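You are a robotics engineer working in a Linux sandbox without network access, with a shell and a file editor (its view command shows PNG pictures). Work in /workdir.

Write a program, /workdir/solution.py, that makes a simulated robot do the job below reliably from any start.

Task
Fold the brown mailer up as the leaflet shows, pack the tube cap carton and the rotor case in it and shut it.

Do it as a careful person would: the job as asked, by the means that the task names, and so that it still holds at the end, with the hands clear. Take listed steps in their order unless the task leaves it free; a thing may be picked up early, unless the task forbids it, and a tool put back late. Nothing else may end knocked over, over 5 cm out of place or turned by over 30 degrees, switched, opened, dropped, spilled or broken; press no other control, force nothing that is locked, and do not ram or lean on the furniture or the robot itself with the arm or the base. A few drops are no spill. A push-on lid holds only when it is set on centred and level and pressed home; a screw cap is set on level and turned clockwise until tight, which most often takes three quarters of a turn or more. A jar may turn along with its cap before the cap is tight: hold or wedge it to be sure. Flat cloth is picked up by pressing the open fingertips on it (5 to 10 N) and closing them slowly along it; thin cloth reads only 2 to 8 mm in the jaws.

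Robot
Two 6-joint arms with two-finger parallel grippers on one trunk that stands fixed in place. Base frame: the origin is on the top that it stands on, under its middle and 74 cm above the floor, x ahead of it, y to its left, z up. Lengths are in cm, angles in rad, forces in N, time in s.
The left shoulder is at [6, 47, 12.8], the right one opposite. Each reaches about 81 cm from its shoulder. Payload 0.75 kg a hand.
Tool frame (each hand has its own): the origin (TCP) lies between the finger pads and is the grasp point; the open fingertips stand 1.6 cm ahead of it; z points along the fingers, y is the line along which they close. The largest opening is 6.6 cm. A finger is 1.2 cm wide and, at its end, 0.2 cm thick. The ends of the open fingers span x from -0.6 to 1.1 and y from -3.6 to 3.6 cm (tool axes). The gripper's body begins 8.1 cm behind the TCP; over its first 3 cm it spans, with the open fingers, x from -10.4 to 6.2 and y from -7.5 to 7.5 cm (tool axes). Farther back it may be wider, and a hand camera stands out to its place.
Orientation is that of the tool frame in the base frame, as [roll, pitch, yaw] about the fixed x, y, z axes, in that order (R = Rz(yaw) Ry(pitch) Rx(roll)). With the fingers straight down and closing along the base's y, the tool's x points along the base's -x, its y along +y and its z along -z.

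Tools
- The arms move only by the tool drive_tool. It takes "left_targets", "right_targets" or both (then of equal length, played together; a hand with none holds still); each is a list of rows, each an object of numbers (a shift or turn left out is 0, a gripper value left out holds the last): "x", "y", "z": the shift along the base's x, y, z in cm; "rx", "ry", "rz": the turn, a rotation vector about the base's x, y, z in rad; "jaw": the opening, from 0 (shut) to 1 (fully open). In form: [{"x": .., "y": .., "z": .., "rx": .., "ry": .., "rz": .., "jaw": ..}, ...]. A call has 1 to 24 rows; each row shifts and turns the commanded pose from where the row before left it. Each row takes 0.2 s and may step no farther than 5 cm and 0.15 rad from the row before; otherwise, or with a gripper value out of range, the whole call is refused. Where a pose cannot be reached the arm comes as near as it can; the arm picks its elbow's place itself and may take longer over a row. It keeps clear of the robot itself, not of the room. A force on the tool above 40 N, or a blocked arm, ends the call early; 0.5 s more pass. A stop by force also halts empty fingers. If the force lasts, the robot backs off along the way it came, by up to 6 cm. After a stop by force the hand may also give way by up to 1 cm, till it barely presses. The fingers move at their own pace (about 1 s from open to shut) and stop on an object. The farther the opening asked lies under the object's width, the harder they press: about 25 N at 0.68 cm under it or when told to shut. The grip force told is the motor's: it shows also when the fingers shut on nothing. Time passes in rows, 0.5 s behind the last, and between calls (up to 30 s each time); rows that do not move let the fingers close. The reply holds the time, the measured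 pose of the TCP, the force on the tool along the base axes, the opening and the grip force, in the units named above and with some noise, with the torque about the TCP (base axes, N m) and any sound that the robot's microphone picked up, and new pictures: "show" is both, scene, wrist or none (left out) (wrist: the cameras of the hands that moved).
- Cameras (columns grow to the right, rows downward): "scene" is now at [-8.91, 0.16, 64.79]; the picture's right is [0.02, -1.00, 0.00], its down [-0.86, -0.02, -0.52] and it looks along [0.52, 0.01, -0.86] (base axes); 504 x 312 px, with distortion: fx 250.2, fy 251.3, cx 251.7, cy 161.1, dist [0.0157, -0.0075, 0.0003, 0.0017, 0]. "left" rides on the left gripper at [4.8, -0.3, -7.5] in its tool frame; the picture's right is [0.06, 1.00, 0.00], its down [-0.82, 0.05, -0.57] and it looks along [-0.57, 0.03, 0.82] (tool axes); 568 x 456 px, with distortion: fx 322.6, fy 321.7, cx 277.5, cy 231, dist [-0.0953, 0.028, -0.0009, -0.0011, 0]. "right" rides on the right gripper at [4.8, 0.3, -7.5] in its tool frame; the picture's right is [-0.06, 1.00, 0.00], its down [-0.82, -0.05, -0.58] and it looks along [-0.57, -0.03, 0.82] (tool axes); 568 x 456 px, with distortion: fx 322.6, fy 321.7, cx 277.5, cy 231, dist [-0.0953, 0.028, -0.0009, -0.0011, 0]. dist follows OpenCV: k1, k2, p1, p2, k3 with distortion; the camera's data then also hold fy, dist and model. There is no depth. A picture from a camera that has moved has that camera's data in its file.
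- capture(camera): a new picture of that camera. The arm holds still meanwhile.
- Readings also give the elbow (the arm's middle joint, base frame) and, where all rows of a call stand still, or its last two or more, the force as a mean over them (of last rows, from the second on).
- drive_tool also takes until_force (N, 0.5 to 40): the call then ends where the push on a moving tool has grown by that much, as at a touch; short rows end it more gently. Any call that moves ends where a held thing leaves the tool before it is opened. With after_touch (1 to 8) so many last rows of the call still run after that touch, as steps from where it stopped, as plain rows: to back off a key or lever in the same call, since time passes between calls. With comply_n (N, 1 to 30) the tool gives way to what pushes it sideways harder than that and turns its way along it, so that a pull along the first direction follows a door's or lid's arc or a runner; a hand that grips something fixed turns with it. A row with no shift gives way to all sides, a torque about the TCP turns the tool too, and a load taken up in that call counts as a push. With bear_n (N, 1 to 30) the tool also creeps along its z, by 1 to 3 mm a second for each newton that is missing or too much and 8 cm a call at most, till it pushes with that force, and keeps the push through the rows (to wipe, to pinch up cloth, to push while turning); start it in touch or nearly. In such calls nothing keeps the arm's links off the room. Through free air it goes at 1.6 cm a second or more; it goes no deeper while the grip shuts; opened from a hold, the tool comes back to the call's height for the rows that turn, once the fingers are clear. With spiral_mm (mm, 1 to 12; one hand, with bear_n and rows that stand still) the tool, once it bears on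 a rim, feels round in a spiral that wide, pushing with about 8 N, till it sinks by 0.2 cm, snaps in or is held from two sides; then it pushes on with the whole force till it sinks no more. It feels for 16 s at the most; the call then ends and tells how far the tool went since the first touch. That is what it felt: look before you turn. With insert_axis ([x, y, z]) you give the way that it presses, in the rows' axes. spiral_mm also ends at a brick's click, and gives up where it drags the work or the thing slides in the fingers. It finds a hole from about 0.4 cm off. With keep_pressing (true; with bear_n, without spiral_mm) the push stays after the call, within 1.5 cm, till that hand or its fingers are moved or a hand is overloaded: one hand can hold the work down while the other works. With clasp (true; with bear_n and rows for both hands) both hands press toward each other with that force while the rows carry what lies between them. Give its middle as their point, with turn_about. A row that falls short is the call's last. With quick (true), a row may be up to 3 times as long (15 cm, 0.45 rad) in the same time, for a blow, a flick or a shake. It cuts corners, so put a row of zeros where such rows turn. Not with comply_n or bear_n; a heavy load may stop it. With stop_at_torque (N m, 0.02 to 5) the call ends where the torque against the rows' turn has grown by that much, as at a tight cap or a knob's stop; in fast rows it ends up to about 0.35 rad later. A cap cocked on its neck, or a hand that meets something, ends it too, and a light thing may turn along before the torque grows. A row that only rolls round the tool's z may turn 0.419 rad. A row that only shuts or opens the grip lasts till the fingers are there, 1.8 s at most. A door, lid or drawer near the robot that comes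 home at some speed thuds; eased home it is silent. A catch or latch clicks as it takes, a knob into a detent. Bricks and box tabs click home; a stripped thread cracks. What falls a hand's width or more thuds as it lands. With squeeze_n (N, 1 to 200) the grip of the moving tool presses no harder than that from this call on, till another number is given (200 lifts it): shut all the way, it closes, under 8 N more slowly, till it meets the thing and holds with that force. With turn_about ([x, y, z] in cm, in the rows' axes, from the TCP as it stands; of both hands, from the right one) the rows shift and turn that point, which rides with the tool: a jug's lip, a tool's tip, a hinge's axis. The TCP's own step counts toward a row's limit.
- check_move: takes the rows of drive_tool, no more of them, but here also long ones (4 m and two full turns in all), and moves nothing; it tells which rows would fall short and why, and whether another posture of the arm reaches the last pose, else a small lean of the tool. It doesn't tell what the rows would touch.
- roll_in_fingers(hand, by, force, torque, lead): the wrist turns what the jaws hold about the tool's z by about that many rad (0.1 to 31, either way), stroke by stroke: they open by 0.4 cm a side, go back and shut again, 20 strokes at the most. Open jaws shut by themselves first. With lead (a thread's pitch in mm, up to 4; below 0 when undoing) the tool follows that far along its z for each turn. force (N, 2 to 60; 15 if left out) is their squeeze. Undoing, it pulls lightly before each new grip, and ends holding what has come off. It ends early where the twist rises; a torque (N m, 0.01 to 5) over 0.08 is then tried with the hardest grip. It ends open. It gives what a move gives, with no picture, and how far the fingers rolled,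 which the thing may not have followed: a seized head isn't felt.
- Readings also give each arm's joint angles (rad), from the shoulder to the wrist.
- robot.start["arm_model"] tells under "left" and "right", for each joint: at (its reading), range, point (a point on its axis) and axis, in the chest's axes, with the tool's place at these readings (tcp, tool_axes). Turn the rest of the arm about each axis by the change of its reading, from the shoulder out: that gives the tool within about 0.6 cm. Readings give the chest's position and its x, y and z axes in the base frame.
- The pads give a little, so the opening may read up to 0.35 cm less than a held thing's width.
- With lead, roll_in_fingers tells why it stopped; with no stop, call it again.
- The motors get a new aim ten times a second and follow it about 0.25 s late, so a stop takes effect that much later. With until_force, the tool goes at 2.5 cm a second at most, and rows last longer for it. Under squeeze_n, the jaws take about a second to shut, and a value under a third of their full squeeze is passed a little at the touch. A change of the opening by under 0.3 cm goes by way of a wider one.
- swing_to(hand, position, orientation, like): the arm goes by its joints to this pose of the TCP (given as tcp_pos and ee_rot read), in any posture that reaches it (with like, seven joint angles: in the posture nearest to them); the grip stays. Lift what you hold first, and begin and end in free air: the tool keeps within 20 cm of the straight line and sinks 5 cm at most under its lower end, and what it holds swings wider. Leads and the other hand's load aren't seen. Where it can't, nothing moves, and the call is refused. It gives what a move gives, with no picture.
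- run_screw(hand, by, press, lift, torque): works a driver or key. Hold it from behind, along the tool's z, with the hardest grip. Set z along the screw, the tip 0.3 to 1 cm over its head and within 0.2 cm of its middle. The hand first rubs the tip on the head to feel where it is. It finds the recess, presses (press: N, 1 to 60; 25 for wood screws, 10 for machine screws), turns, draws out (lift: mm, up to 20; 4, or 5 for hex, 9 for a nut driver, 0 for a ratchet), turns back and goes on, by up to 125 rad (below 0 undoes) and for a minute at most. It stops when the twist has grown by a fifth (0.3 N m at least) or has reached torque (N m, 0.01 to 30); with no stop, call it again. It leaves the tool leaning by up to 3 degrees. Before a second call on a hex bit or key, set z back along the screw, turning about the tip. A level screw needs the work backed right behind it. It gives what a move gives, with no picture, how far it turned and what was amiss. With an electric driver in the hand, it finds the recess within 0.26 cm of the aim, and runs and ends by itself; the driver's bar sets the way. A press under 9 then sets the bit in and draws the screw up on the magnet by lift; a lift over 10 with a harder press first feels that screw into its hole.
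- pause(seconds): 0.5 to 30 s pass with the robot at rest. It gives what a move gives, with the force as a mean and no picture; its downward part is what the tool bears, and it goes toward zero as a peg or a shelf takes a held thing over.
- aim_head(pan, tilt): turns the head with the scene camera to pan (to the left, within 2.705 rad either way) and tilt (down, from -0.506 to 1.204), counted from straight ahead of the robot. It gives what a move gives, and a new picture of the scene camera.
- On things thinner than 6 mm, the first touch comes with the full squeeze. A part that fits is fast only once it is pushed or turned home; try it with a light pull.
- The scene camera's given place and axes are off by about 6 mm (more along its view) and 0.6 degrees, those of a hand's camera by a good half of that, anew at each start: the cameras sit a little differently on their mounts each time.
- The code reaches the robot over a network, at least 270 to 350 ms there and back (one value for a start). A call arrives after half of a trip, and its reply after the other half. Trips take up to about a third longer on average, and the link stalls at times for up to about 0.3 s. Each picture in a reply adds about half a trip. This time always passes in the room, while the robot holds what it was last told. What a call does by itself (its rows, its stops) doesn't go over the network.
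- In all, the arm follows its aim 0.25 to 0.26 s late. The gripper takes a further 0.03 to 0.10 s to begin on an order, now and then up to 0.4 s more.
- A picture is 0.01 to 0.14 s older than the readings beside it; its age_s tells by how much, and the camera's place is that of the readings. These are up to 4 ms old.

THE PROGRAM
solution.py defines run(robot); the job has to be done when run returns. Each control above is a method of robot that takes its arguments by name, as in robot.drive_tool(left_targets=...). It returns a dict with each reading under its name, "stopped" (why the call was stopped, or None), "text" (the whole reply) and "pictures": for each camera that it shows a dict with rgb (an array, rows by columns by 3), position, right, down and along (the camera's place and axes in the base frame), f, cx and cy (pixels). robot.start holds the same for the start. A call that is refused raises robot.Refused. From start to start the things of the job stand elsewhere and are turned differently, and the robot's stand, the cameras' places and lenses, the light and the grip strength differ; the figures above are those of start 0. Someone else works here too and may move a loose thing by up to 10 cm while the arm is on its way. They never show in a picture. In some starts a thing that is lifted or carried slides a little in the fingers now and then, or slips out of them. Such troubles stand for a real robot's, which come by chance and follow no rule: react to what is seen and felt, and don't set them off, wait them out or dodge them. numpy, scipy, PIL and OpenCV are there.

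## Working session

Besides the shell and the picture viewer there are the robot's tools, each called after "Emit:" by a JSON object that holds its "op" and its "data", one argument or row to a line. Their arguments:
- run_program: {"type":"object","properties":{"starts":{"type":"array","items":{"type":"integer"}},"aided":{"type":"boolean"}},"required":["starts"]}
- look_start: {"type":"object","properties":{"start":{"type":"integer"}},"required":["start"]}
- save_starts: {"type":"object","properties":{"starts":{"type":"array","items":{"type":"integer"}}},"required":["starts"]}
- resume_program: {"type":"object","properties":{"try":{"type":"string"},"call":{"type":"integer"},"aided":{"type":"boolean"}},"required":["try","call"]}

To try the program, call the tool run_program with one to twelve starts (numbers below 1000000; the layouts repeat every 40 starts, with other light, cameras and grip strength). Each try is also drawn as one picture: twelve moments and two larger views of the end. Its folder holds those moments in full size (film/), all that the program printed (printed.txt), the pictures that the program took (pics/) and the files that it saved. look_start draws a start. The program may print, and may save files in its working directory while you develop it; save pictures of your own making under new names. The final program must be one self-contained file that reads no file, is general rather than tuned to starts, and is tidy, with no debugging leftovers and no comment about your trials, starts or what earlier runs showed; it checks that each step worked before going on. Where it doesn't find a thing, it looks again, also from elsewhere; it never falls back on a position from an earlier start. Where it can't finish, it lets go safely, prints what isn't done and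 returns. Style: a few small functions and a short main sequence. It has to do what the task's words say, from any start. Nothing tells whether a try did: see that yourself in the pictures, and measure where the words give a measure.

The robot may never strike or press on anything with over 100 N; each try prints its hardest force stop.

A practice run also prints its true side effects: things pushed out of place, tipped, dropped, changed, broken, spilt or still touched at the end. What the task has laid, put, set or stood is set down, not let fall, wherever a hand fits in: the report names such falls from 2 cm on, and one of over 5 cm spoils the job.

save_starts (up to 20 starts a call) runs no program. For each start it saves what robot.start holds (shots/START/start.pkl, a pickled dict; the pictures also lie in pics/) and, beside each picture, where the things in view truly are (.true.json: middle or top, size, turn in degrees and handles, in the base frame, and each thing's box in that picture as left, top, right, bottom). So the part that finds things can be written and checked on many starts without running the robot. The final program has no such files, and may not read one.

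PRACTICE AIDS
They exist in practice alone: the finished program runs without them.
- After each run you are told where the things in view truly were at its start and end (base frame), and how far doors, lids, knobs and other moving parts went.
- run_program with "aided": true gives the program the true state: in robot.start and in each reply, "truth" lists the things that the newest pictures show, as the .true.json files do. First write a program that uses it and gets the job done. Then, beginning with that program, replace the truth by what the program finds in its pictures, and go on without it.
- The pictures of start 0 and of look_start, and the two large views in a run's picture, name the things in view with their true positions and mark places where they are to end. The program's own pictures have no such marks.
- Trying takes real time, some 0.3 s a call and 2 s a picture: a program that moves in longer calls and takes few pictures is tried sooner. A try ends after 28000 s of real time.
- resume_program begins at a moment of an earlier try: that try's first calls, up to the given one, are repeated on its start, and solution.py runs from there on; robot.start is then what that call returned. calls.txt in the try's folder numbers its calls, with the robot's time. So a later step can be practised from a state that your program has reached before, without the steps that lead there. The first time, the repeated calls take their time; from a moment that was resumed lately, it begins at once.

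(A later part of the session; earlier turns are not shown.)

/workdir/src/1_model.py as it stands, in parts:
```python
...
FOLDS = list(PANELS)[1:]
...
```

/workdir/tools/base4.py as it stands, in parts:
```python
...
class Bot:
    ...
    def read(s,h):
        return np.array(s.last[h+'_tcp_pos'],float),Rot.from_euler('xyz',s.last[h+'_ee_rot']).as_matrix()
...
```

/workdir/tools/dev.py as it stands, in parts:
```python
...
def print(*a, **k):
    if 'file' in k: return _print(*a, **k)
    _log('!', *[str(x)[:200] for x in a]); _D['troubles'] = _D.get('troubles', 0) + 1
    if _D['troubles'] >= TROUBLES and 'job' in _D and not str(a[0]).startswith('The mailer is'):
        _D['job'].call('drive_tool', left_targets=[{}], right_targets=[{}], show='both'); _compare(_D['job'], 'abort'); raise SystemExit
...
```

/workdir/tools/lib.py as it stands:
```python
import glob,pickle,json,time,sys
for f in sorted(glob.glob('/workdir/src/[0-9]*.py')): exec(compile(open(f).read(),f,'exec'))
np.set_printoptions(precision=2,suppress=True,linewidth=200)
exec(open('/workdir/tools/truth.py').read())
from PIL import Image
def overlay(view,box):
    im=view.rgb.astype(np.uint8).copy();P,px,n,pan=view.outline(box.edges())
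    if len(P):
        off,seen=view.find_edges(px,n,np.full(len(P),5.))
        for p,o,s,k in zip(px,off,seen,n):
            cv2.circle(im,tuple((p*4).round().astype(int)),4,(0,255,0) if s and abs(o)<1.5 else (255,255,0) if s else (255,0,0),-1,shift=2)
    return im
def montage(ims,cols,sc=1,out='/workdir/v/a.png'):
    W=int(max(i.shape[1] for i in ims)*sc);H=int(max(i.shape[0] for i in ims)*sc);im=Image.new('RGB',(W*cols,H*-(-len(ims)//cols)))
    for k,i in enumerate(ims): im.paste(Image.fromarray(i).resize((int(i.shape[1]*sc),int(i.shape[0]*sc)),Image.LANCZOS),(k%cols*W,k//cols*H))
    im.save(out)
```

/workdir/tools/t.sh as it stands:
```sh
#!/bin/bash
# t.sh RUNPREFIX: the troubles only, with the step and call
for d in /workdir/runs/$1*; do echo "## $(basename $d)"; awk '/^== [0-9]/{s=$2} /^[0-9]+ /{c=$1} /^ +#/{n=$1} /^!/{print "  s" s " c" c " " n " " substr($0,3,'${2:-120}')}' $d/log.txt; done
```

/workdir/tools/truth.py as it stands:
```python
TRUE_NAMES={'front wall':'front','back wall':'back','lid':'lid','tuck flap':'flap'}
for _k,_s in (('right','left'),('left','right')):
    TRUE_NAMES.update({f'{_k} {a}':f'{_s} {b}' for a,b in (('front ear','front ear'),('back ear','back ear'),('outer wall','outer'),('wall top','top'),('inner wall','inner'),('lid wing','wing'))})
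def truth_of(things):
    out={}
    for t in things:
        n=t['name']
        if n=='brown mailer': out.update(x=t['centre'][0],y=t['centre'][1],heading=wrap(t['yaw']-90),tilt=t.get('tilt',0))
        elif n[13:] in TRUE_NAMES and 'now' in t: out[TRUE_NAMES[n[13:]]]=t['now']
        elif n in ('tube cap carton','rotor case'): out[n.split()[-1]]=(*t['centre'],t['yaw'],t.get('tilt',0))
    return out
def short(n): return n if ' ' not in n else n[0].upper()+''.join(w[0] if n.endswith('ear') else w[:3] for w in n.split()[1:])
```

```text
truly, at the end (base frame, cm): brown mailer middle [26.8, -0.4, 0.2], turned 92.0 degrees; tube cap carton middle [19.5, 29.3, 0.9], turned 0.0 degrees; brown mailer inside top [26.4, -0.4, 0.3], turned 92.0 degrees; rotor case middle [5.2, -27.7, 0.9], turned -33.0 degrees; brown mailer front wall middle [31.9, -0.1, 3.1], turned to 91.3 degrees (shut 90.0, open 0.0); brown mailer left inner wall middle [27.2, -8.0, 3.3], turned to 97.8 degrees (shut 90.0, open 0.0); brown mailer left wall top middle [27.2, -8.4, 6.1], turned to 81.4 degrees (shut 90.0, open 0.0); brown mailer left outer wall middle [27.2, -8.7, 3.1], turned to 89.6 degrees (shut 90.0, open 0.0); brown mailer left back ear middle [24.0, -8.5, 3.2], turned to 89.4 degrees (shut 90.0, open 0.0); brown mailer back wall middle [21.4, -0.6, 3.1], turned to 84.8 degrees (shut 90.0, open 0.0); brown mailer right front ear middle [29.3, 7.8, 2.9], turned to 89.5 degrees (shut 90.0, open 0.0); brown mailer right inner wall middle [26.5, 7.3, 3.1], turned to 85.3 degrees (shut 90.0, open 0.0); brown mailer right wall top middle [26.5, 7.7, 6.0], turned to 94.0 degrees (shut 90.0, open 0.0); brown mailer right outer wall middle [26.5, 8.0, 3.1], turned to 89.5 degrees (shut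 90.0, open 0.0); brown mailer right back ear middle [23.3, 7.5, 3.2], turned to 89.4 degrees (shut 90.0, open 0.0); brown mailer lid middle [18.5, -0.7, 10.2], turned to -27.3 degrees (shut 90.0, open 0.0)
truly, parts that move: brown mailer left inner wall turns from 90 (shut) to 0 (open) degrees: -0 at the start, -0 to 109.4 on the way, 97.8 at the end; brown mailer front wall turns from 90 (shut) to 0 (open) degrees: 0 at the start, 0 to 124.3 on the way, 91.3 at the end; brown mailer right front ear turns from 90 (shut) to 0 (open) degrees: -0 at the start, -0.6 to 145.3 on the way, 89.5 at the end; brown mailer left wall top turns from 90 (shut) to 0 (open) degrees: -0 at the start, -2 to 100.3 on the way, 81.4 at the end; brown mailer left front ear turns from 90 (shut) to 0 (open) degrees: -0 at the start, -0.3 to 142.3 on the way, 89.5 at the end; brown mailer left outer wall turns from 90 (shut) to 0 (open) degrees: -0 at the start, -1 to 90.4 on the way, 89.6 at the end; brown mailer right outer wall turns from 90 (shut) to 0 (open) degrees: -0 at the start, -0.2 to 90.4 on the way, 89.5 at the end; brown mailer right wall top turns from 90 (shut) to 0 (open) degrees: -0 at the start, -2.9 to 101.7 on the way, 94 at the end

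start 54: the program ran to its end; ended at 880 s after 290 calls; force stops 0; side effects: mailer front is still touched; picture: runs/071_start54/film.png
truly, at the start (base frame, cm): brown mailer middle [23.1, 2.1, 0.2], turned 123.0 degrees; tube cap carton middle [24.4, 36.1, 0.9], turned 9.0 degrees; brown mailer inside top [22.7, 1.9, 0.3], turned 123.0 degrees; rotor case middle [5.0, -33.6, 0.9], turned 49.0 degrees; brown mailer left wall top middle [31.0, -10.2, 0.2], turned to -0.0 degrees (shut 90.0, open 0.0); brown mailer left front ear middle [35.3, -2.2, 0.2], turned to -0.0 degrees (shut 90.0, open 0.0); brown mailer left outer wall middle [29.2, -7.4, 0.2], turned to -0.0 degrees (shut 90.0, open 0.0); brown mailer left inner wall middle [32.7, -12.9, 0.2], turned to -0.0 degrees (shut 90.0, open 0.0); brown mailer left back ear middle [21.9, -10.8, 0.2], turned to 0.0 degrees (shut 90.0, open 0.0); brown mailer front wall middle [29.8, 6.5, 0.2], turned to 0.0 degrees (shut 90.0, open 0.0); brown mailer back wall middle [16.2, -2.3, 0.2], turned to -0.0 degrees (shut 90.0, open 0.0); brown mailer right front ear middle [24.2, 15.0, 0.2], turned to -0.0 degrees (shut 90.0, open 0.0); brown mailer left lid wing middle [14.6, -14.5, 0.2], turned to 0.0 degrees (shut 90.0, open 0.0); brown mailer lid middle [9.6, -6.6, 0.2], turned to -0.0 degrees (shut 90.0, open 0.0); brown mailer right outer wall middle [16.9, 11.6, 0.2], turned to -0.0 degrees (shut 90.0, open 0.0); brown mailer right back ear middle [10.8, 6.4, 0.2], turned to 0.0 degrees (shut 90.0, open 0.0)
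truly, at the end (base frame, cm): brown mailer middle [24.8, 0.2, 0.2], turned 92.0 degrees; tube cap carton middle [24.4, 36.1, 0.9], turned 9.0 degrees; brown mailer inside top [24.4, 0.1, 0.3], turned 92.0 degrees; rotor case middle [5.0, -33.6, 0.9], turned 49.0 degrees; brown mailer front wall middle [30.0, 0.3, 3.1], turned to 90.2 degrees (shut 90.0, open 0.0); brown mailer right wall top middle [24.6, 8.2, 6.1], turned to 87.2 degrees (shut 90.0, open 0.0); brown mailer right inner wall middle [24.6, 7.8, 3.2], turned to 92.1 degrees (shut 90.0, open 0.0); brown mailer right outer wall middle [24.6, 8.5, 3.1], turned to 89.5 degrees (shut 90.0, open 0.0); brown mailer right back ear middle [21.4, 8.1, 3.2], turned to 89.4 degrees (shut 90.0, open 0.0); brown mailer back wall middle [19.4, 0.0, 3.1], turned to 84.5 degrees (shut 90.0, open 0.0); brown mailer left front ear middle [28.0, -7.8, 3.0], turned to 89.4 degrees (shut 90.0, open 0.0); brown mailer left inner wall middle [25.1, -7.5, 3.3], turned to 97.2 degrees (shut 90.0, open 0.0); brown mailer left wall top middle [25.1, -7.9, 6.1], turned to 82.0 degrees (shut 90.0, open 0.0); brown mailer left outer wall middle [25.1, -8.2, 3.1], turned to 89.6 degrees (shut 90.0, open 0.0); brown mailer right lid wing middle [17.9, 7.1, 11.4], turned to 89.4 degrees (shut 90.0, open 0.0); brown mailer left back ear middle [21.9, -8.0, 3.2], turned to 89.4 degrees (shut 90.0, open 0.0)
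truly, parts that move: brown mailer left wall top turns from 90 (shut) to 0 (open) degrees: -0 at the start, -1.1 to 98.5 on the way, 82 at the end; brown mailer left front ear turns from 90 (shut) to 0 (open) degrees: -0 at the start, -0.2 to 146 on the way, 89.4 at the end; brown mailer left outer wall turns from 90 (shut) to 0 (open) degrees: -0 at the start, -0.4 to 90.4 on the way, 89.6 at the end; brown mailer left inner wall turns from 90 (shut) to 0 (open) degrees: -0 at the start, -0 to 109.6 on the way, 97.2 at the end; brown mailer left back ear turns from 90 (shut) to 0 (open) degrees: 0 at the start, -5 to 146.1 on the way, 89.4 at the end; brown mailer front wall turns from 90 (shut) to 0 (open) degrees: 0 at the start, 0 to 123.7 on the way, 90.2 at the end; brown mailer back wall turns from 90 (shut) to 0 (open) degrees: -0 at the start, -0.1 to 91.4 on the way, 84.5 at the end; brown mailer right front ear turns from 90 (shut) to 0 (open) degrees: -0 at the start, -3.5 to 139.7 on the way, 89.4 at the end

start 56: the program ran to its end; ended at 877 s after 276 calls; force stops 0; side effects: mailer front is still touched; picture: runs/071_start56/film.png
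truly, at the start (base frame, cm): brown mailer middle [20.3, 2.5, 0.2], turned 67.0 degrees; tube cap carton middle [15.6, 34.1, 0.9], turned -115.0 degrees; brown mailer inside top [19.9, 2.6, 0.3], turned 67.0 degrees; rotor case middle [12.9, -31.9, 0.9], turned -129.0 degrees; brown mailer right inner wall middle [27.3, 18.8, 0.2], turned to -0.0 degrees (shut 90.0, open 0.0); brown mailer left front ear middle [23.6, -10.1, 0.2], turned to -0.0 degrees (shut 90.0, open 0.0); brown mailer front wall middle [27.7, -0.7, 0.2], turned to 0.0 degrees (shut 90.0, open 0.0); brown mailer right wall top middle [26.0, 15.9, 0.2], turned to -0.0 degrees (shut 90.0, open 0.0); brown mailer right front ear middle [31.6, 8.8, 0.2], turned to -0.0 degrees (shut 90.0, open 0.0); brown mailer right outer wall middle [24.7, 12.9, 0.2], turned to -0.0 degrees (shut 90.0, open 0.0); brown mailer left outer wall middle [15.9, -7.9, 0.2], turned to -0.0 degrees (shut 90.0, open 0.0); brown mailer left wall top middle [14.6, -10.9, 0.2], turned to -0.0 degrees (shut 90.0, open 0.0); brown mailer right back ear middle [17.0, 15.0, 0.2], turned to 0.0 degrees (shut 90.0, open 0.0); brown mailer left inner wall middle [13.4, -13.9, 0.2], turned to -0.0 degrees (shut 90.0, open 0.0); brown mailer left back ear middle [9.0, -3.8, 0.2], turned to 0.0 degrees (shut 90.0, open 0.0); brown mailer back wall middle [12.8, 5.7, 0.2], turned to -0.0 degrees (shut 90.0, open 0.0)
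truly, at the end (base frame, cm): brown mailer middle [26.9, 0.5, 0.2], turned 92.0 degrees; tube cap carton middle [15.6, 34.1, 0.9], turned -115.0 degrees; brown mailer inside top [26.5, 0.5, 0.3], turned 92.0 degrees; rotor case middle [12.9, -31.9, 0.9], turned -129.0 degrees; brown mailer front wall middle [32.0, 0.7, 3.1], turned to 90.0 degrees (shut 90.0, open 0.0); brown mailer left wall top middle [27.1, -7.5, 6.1], turned to 80.8 degrees (shut 90.0, open 0.0); brown mailer left inner wall middle [27.1, -7.1, 3.3], turned to 98.4 degrees (shut 90.0, open 0.0); brown mailer left outer wall middle [27.1, -7.8, 3.1], turned to 89.6 degrees (shut 90.0, open 0.0); brown mailer left back ear middle [23.9, -7.6, 3.2], turned to 89.4 degrees (shut 90.0, open 0.0); brown mailer back wall middle [21.4, 0.4, 3.1], turned to 82.7 degrees (shut 90.0, open 0.0); brown mailer right front ear middle [29.5, 8.6, 3.0], turned to 89.4 degrees (shut 90.0, open 0.0); brown mailer right inner wall middle [26.7, 8.2, 3.3], turned to 96.6 degrees (shut 90.0, open 0.0); brown mailer right wall top middle [26.7, 8.5, 6.1], turned to 82.6 degrees (shut 90.0, open 0.0); brown mailer right outer wall middle [26.6, 8.9, 3.1], turned to 89.5 degrees (shut 90.0, open 0.0); brown mailer right back ear middle [23.4, 8.4, 3.2], turned to 89.4 degrees (shut 90.0, open 0.0); brown mailer lid middle [18.0, 0.3, 10.0], turned to -28.8 degrees (shut 90.0, open 0.0)
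truly, parts that move: brown mailer right inner wall turns from 90 (shut) to 0 (open) degrees: -0 at the start, -0 to 108.1 on the way, 96.6 at the end; brown mailer left front ear turns from 90 (shut) to 0 (open) degrees: -0 at the start, -0.5 to 145.9 on the way, 89.4 at the end; brown mailer front wall turns from 90 (shut) to 0 (open) degrees: 0 at the start, 0 to 122.3 on the way, 90 at the end; brown mailer right wall top turns from 90 (shut) to 0 (open) degrees: -0 at the start, -2.7 to 97.4 on the way, 82.6 at the end; brown mailer right front ear turns from 90 (shut) to 0 (open) degrees: -0 at the start, -0.4 to 144.4 on the way, 89.4 at the end; brown mailer right outer wall turns from 90 (shut) to 0 (open) degrees: -0 at the start, -0.2 to 90.4 on the way, 89.5 at the end; brown mailer left outer wall turns from 90 (shut) to 0 (open) degrees: -0 at the start, -0.6 to 90.4 on the way, 89.6 at the end; brown mailer left wall top turns from 90 (shut) to 0 (open) degrees: -0 at the start, -3.1 to 97 on the way, 80.8 at the end

start 57: the program ran to its end; ended at 952 s after 307 calls; force stops 0; side effects: mailer front is still touched; picture: runs/071_start57/film.png
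truly, at the start (base frame, cm): brown mailer middle [25.1, -6.9, 0.2], turned 57.0 degrees; tube cap carton middle [24.7, 17.6, 0.9], turned 112.0 degrees; brown mailer inside top [24.8, -6.6, 0.3], turned 57.0 degrees; rotor case middle [25.1, -46.6, 0.9], turned 21.0 degrees; brown mailer right wall top middle [33.1, 5.4, 0.2], turned to -0.0 degrees (shut 90.0, open 0.0); brown mailer right outer wall middle [31.3, 2.6, 0.2], turned to -0.0 degrees (shut 90.0, open 0.0); brown mailer right inner wall middle [34.9, 8.0, 0.2], turned to -0.0 degrees (shut 90.0, open 0.0); brown mailer right front ear middle [37.4, -2.6, 0.2], turned to -0.0 degrees (shut 90.0, open 0.0); brown mailer right back ear middle [24.1, 6.1, 0.2], turned to 0.0 degrees (shut 90.0, open 0.0); brown mailer front wall middle [31.9, -11.3, 0.2], turned to 0.0 degrees (shut 90.0, open 0.0); brown mailer back wall middle [18.3, -2.4, 0.2], turned to -0.0 degrees (shut 90.0, open 0.0); brown mailer left front ear middle [26.2, -19.8, 0.2], turned to -0.0 degrees (shut 90.0, open 0.0); brown mailer right lid wing middle [16.8, 9.8, 0.2], turned to 0.0 degrees (shut 90.0, open 0.0); brown mailer lid middle [11.7, 1.9, 0.2], turned to -0.0 degrees (shut 90.0, open 0.0); brown mailer left wall top middle [17.2, -19.1, 0.2], turned to -0.0 degrees (shut 90.0, open 0.0); brown mailer left inner wall middle [15.4, -21.7, 0.2], turned to -0.0 degrees (shut 90.0, open 0.0)
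truly, at the end (base frame, cm): brown mailer middle [26.3, -0.6, 0.2], turned 91.0 degrees; tube cap carton middle [25.6, 30.0, 0.9], turned 179.0 degrees; brown mailer inside top [25.9, -0.6, 0.3], turned 91.0 degrees; rotor case middle [25.1, -46.6, 0.9], turned 21.0 degrees; brown mailer front wall middle [31.5, -0.5, 3.1], turned to 90.6 degrees (shut 90.0, open 0.0); brown mailer right front ear middle [29.1, 7.4, 2.9], turned to 89.4 degrees (shut 90.0, open 0.0); brown mailer right wall top middle [26.2, 7.4, 6.1], turned to 81.2 degrees (shut 90.0, open 0.0); brown mailer right inner wall middle [26.2, 7.0, 3.3], turned to 98.0 degrees (shut 90.0, open 0.0); brown mailer right outer wall middle [26.2, 7.7, 3.1], turned to 89.6 degrees (shut 90.0, open 0.0); brown mailer right back ear middle [22.9, 7.3, 3.2], turned to 89.8 degrees (shut 90.0, open 0.0); brown mailer back wall middle [20.8, -0.7, 3.1], turned to 82.2 degrees (shut 90.0, open 0.0); brown mailer left inner wall middle [26.5, -8.3, 3.3], turned to 99.5 degrees (shut 90.0, open 0.0); brown mailer left wall top middle [26.5, -8.6, 6.1], turned to 79.7 degrees (shut 90.0, open 0.0); brown mailer left outer wall middle [26.5, -9.0, 3.1], turned to 89.6 degrees (shut 90.0, open 0.0); brown mailer left back ear middle [23.2, -8.7, 3.2], turned to 89.6 degrees (shut 90.0, open 0.0); brown mailer lid middle [17.3, -0.8, 9.9], turned to -30.4 degrees (shut 90.0, open 0.0)
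truly, parts that move: brown mailer right wall top turns from 90 (shut) to 0 (open) degrees: -0 at the start, -1.4 to 98.8 on the way, 81.2 at the end; brown mailer right outer wall turns from 90 (shut) to 0 (open) degrees: -0 at the start, -0.2 to 90.4 on the way, 89.6 at the end; brown mailer right inner wall turns from 90 (shut) to 0 (open) degrees: -0 at the start, -0 to 108.5 on the way, 98 at the end; brown mailer right front ear turns from 90 (shut) to 0 (open) degrees: -0 at the start, -0.3 to 144.4 on the way, 89.4 at the end; brown mailer right back ear turns from 90 (shut) to 0 (open) degrees: 0 at the start, -3.6 to 140.6 on the way, 89.8 at the end; brown mailer front wall turns from 90 (shut) to 0 (open) degrees: 0 at the start, 0 to 121.8 on the way, 90.6 at the end; brown mailer back wall turns from 90 (shut) to 0 (open) degrees: -0 at the start, -0.1 to 91.4 on the way, 82.2 at the end; brown mailer left front ear turns from 90 (shut) to 0 (open) degrees: -0 at the start, -0 to 144.1 on the way, 89.5 at the end

start 58: the program ran to its end; ended at 964 s after 311 calls; force stops 0; side effects: mailer front is still touched; picture: runs/071_start58/film.png
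truly, at the start (base frame, cm): brown mailer middle [24.1, -10.9, 0.2], turned 91.0 degrees; tube cap carton middle [27.4, 29.0, 0.9], turned 154.0 degrees; brown mailer inside top [23.7, -10.9, 0.3], turned 91.0 degrees; rotor case middle [27.5, -38.4, 0.9], turned -137.0 degrees; brown mailer right front ear middle [31.8, -0.4, 0.2], turned to -0.0 degrees (shut 90.0, open 0.0); brown mailer right outer wall middle [23.8, 0.4, 0.2], turned to -0.0 degrees (shut 90.0, open 0.0); brown mailer right wall top middle [23.7, 3.7, 0.2], turned to -0.0 degrees (shut 90.0, open 0.0); brown mailer right inner wall middle [23.7, 6.9, 0.2], turned to -0.0 degrees (shut 90.0, open 0.0); brown mailer front wall middle [32.2, -10.7, 0.2], turned to 0.0 degrees (shut 90.0, open 0.0); brown mailer right back ear middle [15.9, -0.8, 0.2], turned to 0.0 degrees (shut 90.0, open 0.0); brown mailer back wall middle [16.0, -11.1, 0.2], turned to -0.0 degrees (shut 90.0, open 0.0); brown mailer right lid wing middle [7.8, -1.9, 0.2], turned to 0.0 degrees (shut 90.0, open 0.0); brown mailer left front ear middle [32.3, -20.9, 0.2], turned to -0.0 degrees (shut 90.0, open 0.0); brown mailer left outer wall middle [24.4, -22.2, 0.2], turned to -0.0 degrees (shut 90.0, open 0.0); brown mailer lid middle [8.1, -11.3, 0.2], turned to -0.0 degrees (shut 90.0, open 0.0); brown mailer left inner wall middle [24.5, -28.6, 0.2], turned to -0.0 degrees (shut 90.0, open 0.0)
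truly, at the end (base frame, cm): brown mailer middle [25.3, -0.3, 0.2], turned 92.0 degrees; tube cap carton middle [27.4, 29.0, 0.9], turned 154.0 degrees; brown mailer inside top [24.9, -0.3, 0.3], turned 92.0 degrees; rotor case middle [27.5, -38.4, 0.9], turned -137.0 degrees; brown mailer front wall middle [30.4, -0.2, 3.1], turned to 91.0 degrees (shut 90.0, open 0.0); brown mailer right wall top middle [25.1, 7.7, 6.1], turned to 88.5 degrees (shut 90.0, open 0.0); brown mailer right inner wall middle [25.1, 7.3, 3.2], turned to 90.8 degrees (shut 90.0, open 0.0); brown mailer right outer wall middle [25.1, 8.0, 3.1], turned to 89.5 degrees (shut 90.0, open 0.0); brown mailer right back ear middle [21.9, 7.6, 3.2], turned to 89.4 degrees (shut 90.0, open 0.0); brown mailer back wall middle [19.9, -0.5, 3.1], turned to 83.9 degrees (shut 90.0, open 0.0); brown mailer left front ear middle [28.4, -8.3, 2.9], turned to 89.4 degrees (shut 90.0, open 0.0); brown mailer left inner wall middle [25.5, -8.0, 3.3], turned to 96.8 degrees (shut 90.0, open 0.0); brown mailer left wall top middle [25.6, -8.3, 6.1], turned to 82.4 degrees (shut 90.0, open 0.0); brown mailer left outer wall middle [25.6, -8.7, 3.1], turned to 89.6 degrees (shut 90.0, open 0.0); brown mailer right lid wing middle [18.2, 6.6, 11.4], turned to 91.3 degrees (shut 90.0, open 0.0); brown mailer left back ear middle [22.4, -8.4, 3.2], turned to 89.4 degrees (shut 90.0, open 0.0)
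truly, parts that move: brown mailer right front ear turns from 90 (shut) to 0 (open) degrees: -0 at the start, -0 to 144.3 on the way, 89.4 at the end; brown mailer right outer wall turns from 90 (shut) to 0 (open) degrees: -0 at the start, -0.2 to 90.5 on the way, 89.5 at the end; brown mailer right wall top turns from 90 (shut) to 0 (open) degrees: -0 at the start, -1.8 to 99.2 on the way, 88.5 at the end; brown mailer right inner wall turns from 90 (shut) to 0 (open) degrees: -0 at the start, -0 to 111.4 on the way, 90.8 at the end; brown mailer front wall turns from 90 (shut) to 0 (open) degrees: 0 at the start, 0 to 121.1 on the way, 91 at the end; brown mailer right back ear turns from 90 (shut) to 0 (open) degrees: 0 at the start, -4.1 to 146 on the way, 89.4 at the end; brown mailer back wall turns from 90 (shut) to 0 (open) degrees: -0 at the start, -0.1 to 88.9 on the way, 83.9 at the end; brown mailer right lid wing turns from 90 (shut) to 0 (open) degrees: 0 at the start, -0.2 to 172 on the way, 91.3 at the end

start 59: the program ran to its end; ended at 987 s after 327 calls; force stops 0; side effects: none; picture: runs/071_start59/film.png
truly, at the start (base frame, cm): brown mailer middle [13.2, 2.3, 0.2], turned 92.0 degrees; tube cap carton middle [18.2, 34.1, 0.9], turned -81.0 degrees; brown mailer inside top [12.8, 2.2, 0.3], turned 92.0 degrees; rotor case middle [7.0, -33.0, 0.9], turned 152.0 degrees; brown mailer left front ear middle [21.5, -7.7, 0.2], turned to -0.0 degrees (shut 90.0, open 0.0); brown mailer right front ear middle [20.7, 12.8, 0.2], turned to -0.0 degrees (shut 90.0, open 0.0); brown mailer front wall middle [21.2, 2.6, 0.2], turned to 0.0 degrees (shut 90.0, open 0.0); brown mailer left wall top middle [13.7, -12.3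, 0.2], turned to -0.0 degrees (shut 90.0, open 0.0); brown mailer left inner wall middle [13.8, -15.5, 0.2], turned to -0.0 degrees (shut 90.0, open 0.0); brown mailer left outer wall middle [13.6, -9.0, 0.2], turned to -0.0 degrees (shut 90.0, open 0.0); brown mailer right outer wall middle [12.7, 13.5, 0.2], turned to -0.0 degrees (shut 90.0, open 0.0); brown mailer right wall top middle [12.6, 16.8, 0.2], turned to -0.0 degrees (shut 90.0, open 0.0); brown mailer right inner wall middle [12.5, 20.0, 0.2], turned to -0.0 degrees (shut 90.0, open 0.0); brown mailer left back ear middle [5.6, -8.3, 0.2], turned to 0.0 degrees (shut 90.0, open 0.0); brown mailer right back ear middle [4.8, 12.2, 0.2], turned to 0.0 degrees (shut 90.0, open 0.0); brown mailer back wall middle [5.0, 1.9, 0.2], turned to -0.0 degrees (shut 90.0, open 0.0)
truly, at the end (base frame, cm): brown mailer middle [25.4, -0.3, 0.2], turned 91.0 degrees; tube cap carton middle [25.5, 2.2, 1.2], turned 1.0 degrees; brown mailer inside top [25.0, -0.3, 0.3], turned 91.0 degrees; rotor case middle [7.0, -33.0, 0.9], turned 152.0 degrees; brown mailer right lid wing middle [19.3, 6.7, 11.5], turned to 91.6 degrees (shut 90.0, open 0.0); brown mailer right wall top middle [25.2, 7.7, 6.1], turned to 89.8 degrees (shut 90.0, open 0.0); brown mailer right outer wall middle [25.2, 8.0, 3.1], turned to 89.5 degrees (shut 90.0, open 0.0); brown mailer right inner wall middle [25.2, 7.3, 3.2], turned to 89.5 degrees (shut 90.0, open 0.0); brown mailer tuck flap middle [16.4, -0.6, 16.9], turned to 58.6 degrees (shut 90.0, open 0.0); brown mailer lid middle [17.7, -0.5, 10.3], turned to -30.2 degrees (shut 90.0, open 0.0); brown mailer front wall middle [30.5, -0.2, 3.1], turned to 91.0 degrees (shut 90.0,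 open 0.0); brown mailer left lid wing middle [19.7, -7.7, 11.5], turned to 89.6 degrees (shut 90.0, open 0.0); brown mailer left back ear middle [22.7, -8.4, 3.0], turned to 89.4 degrees (shut 90.0, open 0.0); brown mailer back wall middle [20.3, -0.5, 3.1], turned to 89.4 degrees (shut 90.0, open 0.0); brown mailer left wall top middle [25.6, -8.4, 6.1], turned to 84.7 degrees (shut 90.0, open 0.0); brown mailer left inner wall middle [25.6, -8.0, 3.2], turned to 94.6 degrees (shut 90.0, open 0.0)
truly, parts that move: brown mailer left front ear turns from 90 (shut) to 0 (open) degrees: -0 at the start, -0.1 to 146.4 on the way, 89.4 at the end; brown mailer right front ear turns from 90 (shut) to 0 (open) degrees: -0 at the start, -1.4 to 146.1 on the way, 89.4 at the end; brown mailer front wall turns from 90 (shut) to 0 (open) degrees: 0 at the start, 0 to 123.8 on the way, 91 at the end; brown mailer left wall top turns from 90 (shut) to 0 (open) degrees: -0 at the start, -1.3 to 100.4 on the way, 84.7 at the end; brown mailer left inner wall turns from 90 (shut) to 0 (open) degrees: -0 at the start, -0 to 105 on the way, 94.6 at the end; brown mailer left outer wall turns from 90 (shut) to 0 (open) degrees: -0 at the start, -0.2 to 90.5 on the way, 89.5 at the end; brown mailer right outer wall turns from 90 (shut) to 0 (open) degrees: -0 at the start, -0.2 to 90.4 on the way, 89.5 at the end; brown mailer right wall top turns from 90 (shut) to 0 (open) degrees: -0 at the start, -0.5 to 99.2 on the way, 89.8 at the end

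start 63: the program ran to its end; ended at 953 s after 318 calls; force stops 1, the hardest at 40 N; side effects: mailer front is still touched; picture: runs/071_start63/film.png
truly, at the start (base frame, cm): brown mailer middle [14.8, -7.1, 0.2], turned -86.0 degrees; tube cap carton middle [22.7, -36.1, 0.9], turned -113.0 degrees; brown mailer inside top [15.2, -7.1, 0.3], turned -86.0 degrees; rotor case middle [12.6, 24.0, 0.9], turned -139.0 degrees; brown mailer left lid wing middle [30.1, 3.4, 0.2], turned to 0.0 degrees (shut 90.0, open 0.0); brown mailer lid middle [30.8, -5.9, 0.2], turned to -0.0 degrees (shut 90.0, open 0.0); brown mailer left back ear middle [22.0, 3.7, 0.2], turned to 0.0 degrees (shut 90.0, open 0.0); brown mailer back wall middle [22.9, -6.5, 0.2], turned to -0.0 degrees (shut 90.0, open 0.0); brown mailer tuck flap middle [38.3, -5.4, 0.2], turned to -0.0 degrees (shut 90.0, open 0.0); brown mailer right lid wing middle [31.5, -15.3, 0.2], turned to 0.0 degrees (shut 90.0, open 0.0); brown mailer left outer wall middle [13.9, 4.2, 0.2], turned to -0.0 degrees (shut 90.0, open 0.0); mailer leaflet middle [50.9, -8.7, 13.3], turned -92.0 degrees; brown mailer left wall top middle [13.7, 7.5, 0.2], turned to -0.0 degrees (shut 90.0, open 0.0); brown mailer right back ear middle [23.4, -16.7, 0.2], turned to 0.0 degrees (shut 90.0, open 0.0); brown mailer left inner wall middle [13.5, 10.6, 0.2], turned to -0.0 degrees (shut 90.0, open 0.0); brown mailer right outer wall middle [15.6, -18.4, 0.2], turned to -0.0 degrees (shut 90.0, open 0.0)
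truly, at the end (base frame, cm): brown mailer middle [26.6, 0.6, 0.2], turned 91.0 degrees; tube cap carton middle [22.7, -36.1, 0.9], turned -113.0 degrees; brown mailer inside top [26.2, 0.6, 0.3], turned 91.0 degrees; rotor case middle [22.9, 33.5, 0.9], turned -179.0 degrees; brown mailer front wall middle [31.8, 0.7, 3.1], turned to 90.4 degrees (shut 90.0, open 0.0); brown mailer left inner wall middle [26.7, -7.1, 3.3], turned to 98.2 degrees (shut 90.0, open 0.0); brown mailer left wall top middle [26.7, -7.4, 6.1], turned to 81.0 degrees (shut 90.0, open 0.0); brown mailer left outer wall middle [26.8, -7.8, 3.1], turned to 89.6 degrees (shut 90.0, open 0.0); brown mailer left back ear middle [23.5, -7.5, 3.2], turned to 89.4 degrees (shut 90.0, open 0.0); brown mailer back wall middle [21.1, 0.5, 3.1], turned to 83.4 degrees (shut 90.0, open 0.0); brown mailer right inner wall middle [26.5, 8.2, 3.2], turned to 92.5 degrees (shut 90.0, open 0.0); brown mailer right wall top middle [26.5, 8.6, 6.1], turned to 86.8 degrees (shut 90.0, open 0.0); brown mailer right outer wall middle [26.5, 8.9, 3.1], turned to 89.5 degrees (shut 90.0, open 0.0); brown mailer right back ear middle [23.3, 8.5, 3.2], turned to 89.4 degrees (shut 90.0, open 0.0); brown mailer lid middle [18.1, 0.5, 10.2], turned to -26.5 degrees (shut 90.0, open 0.0); brown mailer left lid wing middle [18.2, -8.9, 10.2], turned to 1.0 degrees (shut 90.0, open 0.0)
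truly, parts that move: brown mailer left lid wing turns from 90 (shut) to 0 (open) degrees: 0 at the start, 0 to 6.5 on the way, 1 at the end; brown mailer lid turns from 90 (shut) to 0 (open) degrees: -0 at the start, -30.5 to 4.5 on the way, -26.5 at the end; brown mailer left back ear turns from 90 (shut) to 0 (open) degrees: 0 at the start, -5.1 to 145 on the way, 89.4 at the end; brown mailer back wall turns from 90 (shut) to 0 (open) degrees: -0 at the start, -0.2 to 91.5 on the way, 83.4 at the end; brown mailer tuck flap turns from 90 (shut) to 0 (open) degrees: -0 at the start, -0 to 108.1 on the way, 60 at the end; brown mailer right lid wing turns from 90 (shut) to 0 (open) degrees: 0 at the start, -0.9 to 41.9 on the way, 20.4 at the end; brown mailer left outer wall turns from 90 (shut) to 0 (open) degrees: -0 at the start, -0.8 to 90.4 on the way, 89.6 at the end; brown mailer left wall top turns from 90 (shut) to 0 (open) degrees: -0 at the start, -0.7 to 101.6 on the way, 81 at the end
```

```bash
cd /workdir; tools/t.sh 071 130
```

```text
## 071_start43
  s13 c240 #63 fold_wing (left): swing_to was refused: it found no way there; nothing moved.
  s13 c247 #65 fold_wing (left): swing_to was refused: it found no way there; nothing moved.
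  s13 c261 #69 fold_wing (left): swing_to was refused: it found no way there; nothing moved.
  s13 c268 #71 fold_wing (left): swing_to was refused: it found no way there; nothing moved.
## 071_start48
  s10 c202 #57 raise_side (right): stopped in row 17 (left hand): the force on the tool passed its limit at 47 N (the readings are from after the
  s10 c213 #60 raise_side (right): the right hand missed its grip.
  s10 c222 #63 raise_side (right): the right hand missed its grip.
  s10 c231 #66 raise_side (right): the right hand missed its grip.
## 071_start50
  s13 c248 #63 fold_wing (left): swing_to was refused: it found no way there; nothing moved.
  s14 c273 #69 fold_wing (right): swing_to was refused: it found no way there; nothing moved.
  s14 c280 #71 fold_wing (right): swing_to was refused: it found no way there; nothing moved.
  s14 c294 #75 fold_wing (right): swing_to was refused: it found no way there; nothing moved.
## 071_start51
  s2 c55 #20 crease_front_wall (right): stopped in row 1 (right hand): the force on the tool passed its limit at 40 N (the readings are from af
  s2 c66 #23 crease_front_wall (right): stopped in row 1 (right hand): the force on the tool passed its limit at 40 N (the readings are from af
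  s10 c235 #60 raise_side (right): the right hand missed its grip.
  s10 c253 #65 raise_side (right): the right hand missed its grip.
## 071_start52
  s13 c278 #75 fold_wing (left): swing_to was refused: it found no way there; nothing moved.
  s13 c285 #77 fold_wing (left): swing_to was refused: it found no way there; nothing moved.
  s13 c292 #79 fold_wing (left): swing_to was refused: it found no way there; nothing moved.
  s13 c299 #81 fold_wing (left): swing_to was refused: it found no way there; nothing moved.
## 071_start53
  s13 c259 #68 fold_wing (left): swing_to was refused: it found no way there; nothing moved.
  s13 c266 #70 fold_wing (left): swing_to was refused: it found no way there; nothing moved.
  s13 c273 #72 fold_wing (left): swing_to was refused: it found no way there; nothing moved.
  s13 c280 #74 fold_wing (left): swing_to was refused: it found no way there; nothing moved.
## 071_start54
  s13 c239 #60 fold_wing (left): swing_to was refused: it found no way there; nothing moved.
  s13 c246 #62 fold_wing (left): swing_to was refused: it found no way there; nothing moved.
  s13 c260 #66 fold_wing (left): swing_to was refused: it found no way there; nothing moved.
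  s14 c285 #72 fold_wing (right): swing_to was refused: it found no way there; nothing moved.
## 071_start56
  s2 c49 #21 crease_front_wall (right) did not take.
  s2 c67 #24 crease_front_wall (right) did not take.
  s13 c266 #69 fold_wing (left): swing_to was refused: it found no way there; nothing moved.
  s13 c273 #71 fold_wing (left): swing_to was refused: it found no way there; nothing moved.
## 071_start57
  s13 c263 #66 fold_wing (left): swing_to was refused: it found no way there; nothing moved.
  s14 c288 #72 fold_wing (right): swing_to was refused: it found no way there; nothing moved.
  s14 c295 #74 fold_wing (right): swing_to was refused: it found no way there; nothing moved.
  s14 c302 #76 fold_wing (right): swing_to was refused: it found no way there; nothing moved.
## 071_start58
  s14 c278 #73 fold_wing (right): swing_to was refused: it found no way there; nothing moved.
  s14 c285 #75 fold_wing (right): swing_to was refused: it found no way there; nothing moved.
  s14 c292 #77 fold_wing (right): swing_to was refused: it found no way there; nothing moved.
  s14 c306 #81 fold_wing (right): swing_to was refused: it found no way there; nothing moved.
## 071_start59
  s16 c293 #72 pack (case): row 1 (row 1: the arm would meet the robot's body; short by 0.8 cm and 0.017 rad).
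  s16 c304 #74 pack (case): row 1 (row 1: the arm would meet the robot's body; short by 2.0 cm and 0.017 rad).
  s16 c315 #76 pack (case): row 1 (row 1: the arm would meet the robot's body; short by 1.7 cm and 0.017 rad).
  s16 c326 #78 pack (case): row 1 (row 1: the arm would meet the robot's body; short by 1.9 cm and 0.017 rad).
## 071_start63
  s2 c95 #32 crease_front_wall (right): stopped in row 1 (right hand): the force on the tool passed its limit at 40 N (the readings are from af
  s2 c109 #36 crease_front_wall (right) did not take.
  s13 c308 #78 fold_wing (left): swing_to was refused: it found no way there; nothing moved.
  s13 c315 #80 fold_wing (left): swing_to was refused: it found no way there; nothing moved.
```

```bash
cd /workdir; for s in 48 51; do echo "## $s"; awk '/^== 10/{p=1} p' runs/071_start$s/log.txt | grep -v "look_from\|let_go" | sed -E 's/ (L|R)(top|inn)=(8|9)[0-9]\([-+][0-9]+\)//g' | cut -c1-190 | head -$([ $s = 48 ] && echo 22 || echo 34); done
```

```text
## 48
== 10 raise_side right from call 194 t=614 clock 05:52:55
195 617s approach<hold l[-0. 7.9 13.2] lag[0.1 0.1 0.1] F5 w6.00 
   #56 glance 0.99 at 25.8,0.0,0 agree 1.00 clear 2 err 0.19,-0.47,-0.9 front=91 back=91
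196 620s hold<hold_side l[0. 7.9 6.2] lag[0. 0.1 0.3] F20 w6.00 
197 624s approach<scoop r[2. -21.2 4.1] lag[-0. -0. -0.1] F1 w2.46 
   #57 glance 0.99 at 25.8,0.1,1 agree 0.99 clear 5 err 0.21,-0.38,-0.5 Rfe=69(+12)
198 626s scoop<raise_side r[2. -18.5 1.1] lag[0.1 -0.1 0.1] F4 w2.46 
199 629s scoop<raise_side r[2. -17.2 2.9] lag[0.1 -0.3 0. ] F1 w0.41 stopped in row 6 (right hand): the held thing left the tool; the commanded pose is now the measured one
200 630s scoop<raise_side l[0. 7.8 6.2] lag[0. 0. 0.2] F27 w5.98 r[2. -17.2 2.9] lag[0.1 -0.3 -0.2] F7 w0.35 
201 636s grip<scoop r[2. -17.2 2.9] lag[0.2 -0.2 -0.2] F7 w0.32 
202 640s carry<raise_side r[2. -14.4 8.2] lag[1.5 3.9 0.9] F7 w0.18 stopped in row 17 (left hand): the force on the tool passed its limit at 47 N (the readings are from after the stop); the 
! raise_side (right): stopped in row 17 (left hand): the force on the tool passed its limit at 47 N (the readings are from after the stop); the commanded pose is now the measured one.
205 646s swing<route 
206 649s swing<route 
   #58 follow 0.75 at 26.7,2.0,4 agree 0.94 clear 73 err 0.34,-0.32,-1.0 Rfe=78(+3) Rbe=77(+3) Rout=28 Rtop=44(-21) Rinn=7(+21)
208 656s approach<hold l[-0. 7.9 13.2] lag[-0.1 -0. -0.1] F1 w5.98 
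   #59 glance 0.99 at 26.7,1.9,4 agree 0.99 clear 5 err 0.26,-0.43,-1.0 front=84 back=84 Rinn=7(+21)
209 659s hold<hold_side l[-0. 7.9 6.2] lag[0. 0.1 0.3] F22 w5.98 
210 663s approach<scoop r[2. -20.4 4.4] lag[0. 0. -0.1] F2 w2.48 
   #60 glance 0.99 at 26.7,1.7,4 agree 0.99 clear 3 err 0.21,-0.50,-0.8 Rtop=44(-21) Rinn=7(+21)
211 665s scoop<raise_side r[2. -17.9 1.3] lag[0.2 -0. -0.1] F5 w2.48 
212 667s scoop<raise_side r[2. -16.9 2.5] lag[0. -0.1 -0.2] F4 w0.46 
## 51
== 10 raise_side right from call 222 t=678 clock 05:54:16
223 681s approach<hold l[0. 7.9 13.2] lag[0.1 -0.2 0. ] F4 w5.98 
   #59 glance 0.98 at 25.7,0.3,0 agree 0.99 clear 7 err 0.93,0.04,0.2 front=91 back=91
224 684s hold<hold_side l[-0. 7.9 6.2] lag[-0.2 -0.1 0.2] F21 w5.98 
225 688s approach<scoop r[2. -20.9 4.2] lag[-0.2 -0. -0.1] F2 w2.59 
   #60 glance 0.99 at 25.7,0.4,1 agree 0.99 clear 4 err 0.78,0.16,0.7 Rfe=65(+16)
226 690s scoop<raise_side r[2. -18.2 1.1] lag[-0. -0. -0.1] F4 w2.59 
227 693s scoop<raise_side r[2. -17.1 2.7] lag[0. -0.1 -0. ] F1 w0.32 stopped in row 6 (right hand): the held thing left the tool; the commanded pose is now the measured one
228 694s scoop<raise_side l[0.1 7.9 6.2] lag[-0.2 -0. 0.2] F22 w5.98 r[2. -17.1 2.7] lag[0.1 -0.1 -0.1] F6 w0.32 
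229 700s grip<scoop r[2. -17.1 2.7] lag[0.1 -0. -0.1] F5 w0.32 
230 706s carry<raise_side r[2. -14.3 7.9] lag[0.5 -0.6 -0.1] F5 w0.17 
231 707s carry<raise_side r[2. -14.3 7.9] lag[0.5 -0.6 -0.2] F4 w0.17 
232 710s release<raise_side r[2.5 -16.4 11.4] lag[-0. 0.1 -0. ] F4 w4.65 
233 713s raise_side r[1.5 -11.8 5.3] lag[0.3 -0.1 -0.1] F6 w4.65 
234 715s raise_side r[1.5 -12.6 4.6] lag[0.4 -0.4 -0.1] F16 w2.03 
235 716s grip<raise_side r[1.5 -12.6 4.6] lag[0.4 -0.4 -0.1] F16 w2.03 
! raise_side (right): the right hand missed its grip.
238 723s swing<route 
239 724s swing<route 
   #61 follow 0.75 at 25.9,4.7,1 agree 0.96 clear 55 err 0.88,0.21,0.6 front=84 Rtop=45(-33) Rinn=-3(+31)
241 732s approach<pinch r[6.1 -6.8 9.7] lag[-0.2 -0.1 0.2] F6 w3.01 
   #62 glance 0.99 at 25.9,4.6,0 agree 1.00 clear 2 err 0.93,0.11,0.4 back=84 Rfe=71(+10) Rbe=71(+8) Rout=6(+3) Rtop=45(-33) Rinn=-3(+31)
242 734s pinch<pinch_front r[5.5 -2.8 4. ] lag[-0. -0. -0.1] F5 w3.01 
243 736s grip<pinch r[5.5 -2.8 4. ] lag[0.1 0.2 0. ] F6 w0.24 
244 738s slide<drag r[5.5 -2.8 4. ] lag[-0. -0. 0.1] F8 w0.24 
245 739s slide<drag r[5.5 -2.8 4. ] lag[-0. -0. 0.1] F6 w0.24 
246 742s release<square_up r[5.8 -5.7 13.1] lag[0.1 0.1 0.1] F4 w3.04 
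   #63 follow 0.95 at 25.5,-0.0,0 agree 0.95 clear 62 err 0.91,0.18,0.2 Rfe=71(+10) Rbe=71(+8) Rtop=45(-33) Rinn=-3(+31)
248 747s approach<hold l[-0. 7.9 13.2] lag[0.2 -0.2 0. ] F5 w5.98 
   #64 glance 0.98 at 25.5,-0.3,0 agree 0.99 clear 7 err 0.90,-0.06,0.1 Rinn=-3(+31)
249 750s hold<hold_side l[-0. 7.9 6.2] lag[-0.1 0.1 0.2] F21 w5.98 
250 754s approach<scoop r[2. -20.4 4.4] lag[0. -0.1 -0.1] F3 w2.45 
   #65 glance 0.98 at 25.4,-0.2,0 agree 0.99 clear 4 err 0.81,-0.05,0.3 Rtop=45(-33) Rinn=-3(+31)
251 756s scoop<raise_side r[2. -17.9 1.4] lag[0. -0.1 -0.1] F4 w2.45 
```

```bash
cd /workdir; cat > tools/ears.py <<'E'
exec(open('/workdir/tools/lib.py').read())
for d in sorted(glob.glob(f'/workdir/runs/{sys.argv[1]}*')):
    step=-1;H={}
    for l in open(d+'/log.txt'):
        m=re.match(r'== (\d+)',l)
        if m: step=int(m[1])
        m=re.match(r' +#(\d+) (follow|glance)',l)
        if m and 7<=step<=10:
            T=truth_of(pickle.load(open(f'{d}/snap{int(m[1]):03d}.pkl','rb'))['reply']['truth'])
            H[step,m[2][0]]={**H.get((step,m[2][0]),{}),**{k:v for k,v in T.items() if k in FOLDS}}
    f=lambda k,*n:'/'.join(f"{H.get(k,{}).get(x,np.nan):.0f}" for x in n)
    E=('right front ear','right back ear')
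    print(d[-7:],'after 7',f((7,'f'),*E),'walls',f((7,'f'),'front','back'),'after 8',f((8,'f'),*E),'in 9',f((9,'g'),*E),'after 9',f((9,'f'),*E),'in 10',f((10,'g'),*E),'after 10',f((10,'f'),*E,'right outer','right top','right inner'))
E
python3 tools/ears.py 071; python3 tools/ears.py 069;  awk '/^== 9/{p=1} /^== 10/{p=0} p' runs/071_start51/log.txt | grep -v "look_from\|let_go" | cut -c1-170
```

```text
start43 after 7 79/77 walls nan/nan after 8 79/77 in 9 81/79 after 9 79/76 in 10 79/nan after 10 79/78/37/51/16
start48 after 7 78/77 walls nan/nan after 8 78/77 in 9 80/79 after 9 69/65 in 10 69/nan after 10 78/77/27/44/7
start50 after 7 77/77 walls nan/nan after 8 77/77 in 9 78/78 after 9 69/67 in 10 69/nan after 10 77/77/36/53/15
start51 after 7 77/77 walls nan/nan after 8 77/77 in 9 77/77 after 9 65/64 in 10 71/71 after 10 71/71/6/45/-3
start52 after 7 78/78 walls nan/nan after 8 78/78 in 9 80/81 after 9 73/74 in 10 73/nan after 10 78/78/36/54/16
start53 after 7 76/77 walls nan/nan after 8 76/77 in 9 78/79 after 9 70/70 in 10 70/70 after 10 77/77/34/54/15
start54 after 7 78/78 walls nan/nan after 8 78/78 in 9 79/80 after 9 72/72 in 10 72/nan after 10 78/78/35/55/15
start56 after 7 78/78 walls nan/nan after 8 78/78 in 9 80/80 after 9 71/66 in 10 71/nan after 10 78/78/36/52/16
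start57 after 7 78/78 walls nan/nan after 8 78/78 in 9 79/80 after 9 76/74 in 10 76/nan after 10 78/78/35/44/17
start58 after 7 77/78 walls nan/nan after 8 77/78 in 9 79/79 after 9 67/70 in 10 67/nan after 10 77/78/38/53/15
start59 after 7 78/79 walls nan/nan after 8 78/79 in 9 81/82 after 9 77/78 in 10 77/nan after 10 81/82/40/54/15
start63 after 7 78/77 walls nan/nan after 8 77/77 in 9 79/79 after 9 73/72 in 10 73/nan after 10 78/77/36/54/14
_start0 after 7 78/79 walls nan/nan after 8 78/79 in 9 79/79 after 9 72/71 in 10 72/nan after 10 78/79/37/53/15
_start1 after 7 77/78 walls nan/nan after 8 77/78 in 9 79/80 after 9 77/79 in 10 77/nan after 10 77/80/39/50/15
start15 after 7 77/79 walls nan/nan after 8 77/79 in 9 78/79 after 9 77/79 in 10 77/nan after 10 77/79/36/42/19
_start2 after 7 77/78 walls nan/nan after 8 77/78 in 9 77/78 after 9 69/67 in 10 69/nan after 10 77/78/34/51/16
start36 after 7 77/79 walls nan/nan after 8 nan/nan in 9 nan/nan after 9 nan/nan in 10 nan/nan after 10 nan/nan/nan/nan/nan
_start4 after 7 77/78 walls nan/nan after 8 77/78 in 9 79/79 after 9 74/74 in 10 74/nan after 10 77/78/36/52/15
_start5 after 7 78/78 walls nan/nan after 8 78/78 in 9 79/80 after 9 74/74 in 10 74/nan after 10 78/79/37/52/16
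_start6 after 7 nan/nan walls nan/nan after 8 nan/nan in 9 nan/nan after 9 nan/nan in 10 nan/nan after 10 nan/nan/nan/nan/nan
_start7 after 7 78/78 walls nan/nan after 8 78/78 in 9 79/79 after 9 73/72 in 10 73/nan after 10 78/79/36/52/16
_start9 after 7 78/77 walls nan/nan after 8 78/77 in 9 79/77 after 9 74/68 in 10 74/nan after 10 78/77/37/54/15
== 9 roll_side left from call 207 t=628 clock 05:52:55
208 632s approach<roll_side r[-0.1 -8.7 10.8] lag[-0. 0.1 0.1] F5 w6.19 
   #56 glance 0.98 at 25.8,0.1,0 agree 0.99 clear 6 err 0.79,0.30,0.0 back=66 flap=-12(+5) Ltop=54(+6) Linn=15(-6) Rfe=77(+4)
209 634s roll_side r[-0.1 -8.7 5.8] lag[0.1 -0.1 -0. ] F10 w6.16 
210 638s approach<roll_side l[-0. 16.1 9.2] lag[-0.1 0.1 0. ] F2 w6.16 
   #57 glance 0.98 at 25.8,-0.0,0 agree 0.99 clear 4 err 0.83,0.18,0.0 Ltop=54(+6) Linn=15(-6) Rfe=77(+4)
211 644s roll_side l[0. 6.3 5.2] lag[0.3 0.1 0. ] F6 w5.35 
212 647s draw_walls_up<roll_side r[-0.1 -8.7 4.6] lag[-0. -0.5 -0.1] F17 w1.96 
213 653s roll_side l[-0. 7.6 1.6] lag[0.4 -0.4 0.6] F7 w2.17 
214 654s roll_side l[-0. 7.6 1.6] lag[0.4 -0.4 0.6] F6 w2.17 
215 655s latch<roll_side l[-0. 8. 1.5] lag[0.4 -0.6 0.7] F12 w1.99 
216 658s latch<roll_side l[-0. 8. 1.5] lag[0.4 -0.1 0.5] F16 w0.94 
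217 660s latch<roll_side l[-0. 8. 1.5] lag[0.4 0.1 0.4] F22 w1.54 
218 666s latch<roll_side l[-0. 8. 1.5] lag[-0.3 0.3 -1.2] F16 w0.88 heard: click
219 669s latch<roll_side l[-0. 8. 8.5] lag[0.2 -0. -0. ] F4 w3.04 
220 671s release<latch l[0.2 8. 16.5] lag[0.1 0. -0. ] F3 w3.04 
221 674s release<roll_side r[-0.1 -10.9 16.1] lag[-0.1 0.1 -0. ] F3 w2.13 
   #58 follow 0.94 at 25.7,0.5,0 agree 0.96 clear 49 err 0.91,0.21,0.2 Lfe=89 Lbe=90 Lout=90 Ltop=92(-2) Linn=88(+2) Rfe=65(+16) Rbe=64(+15)
```

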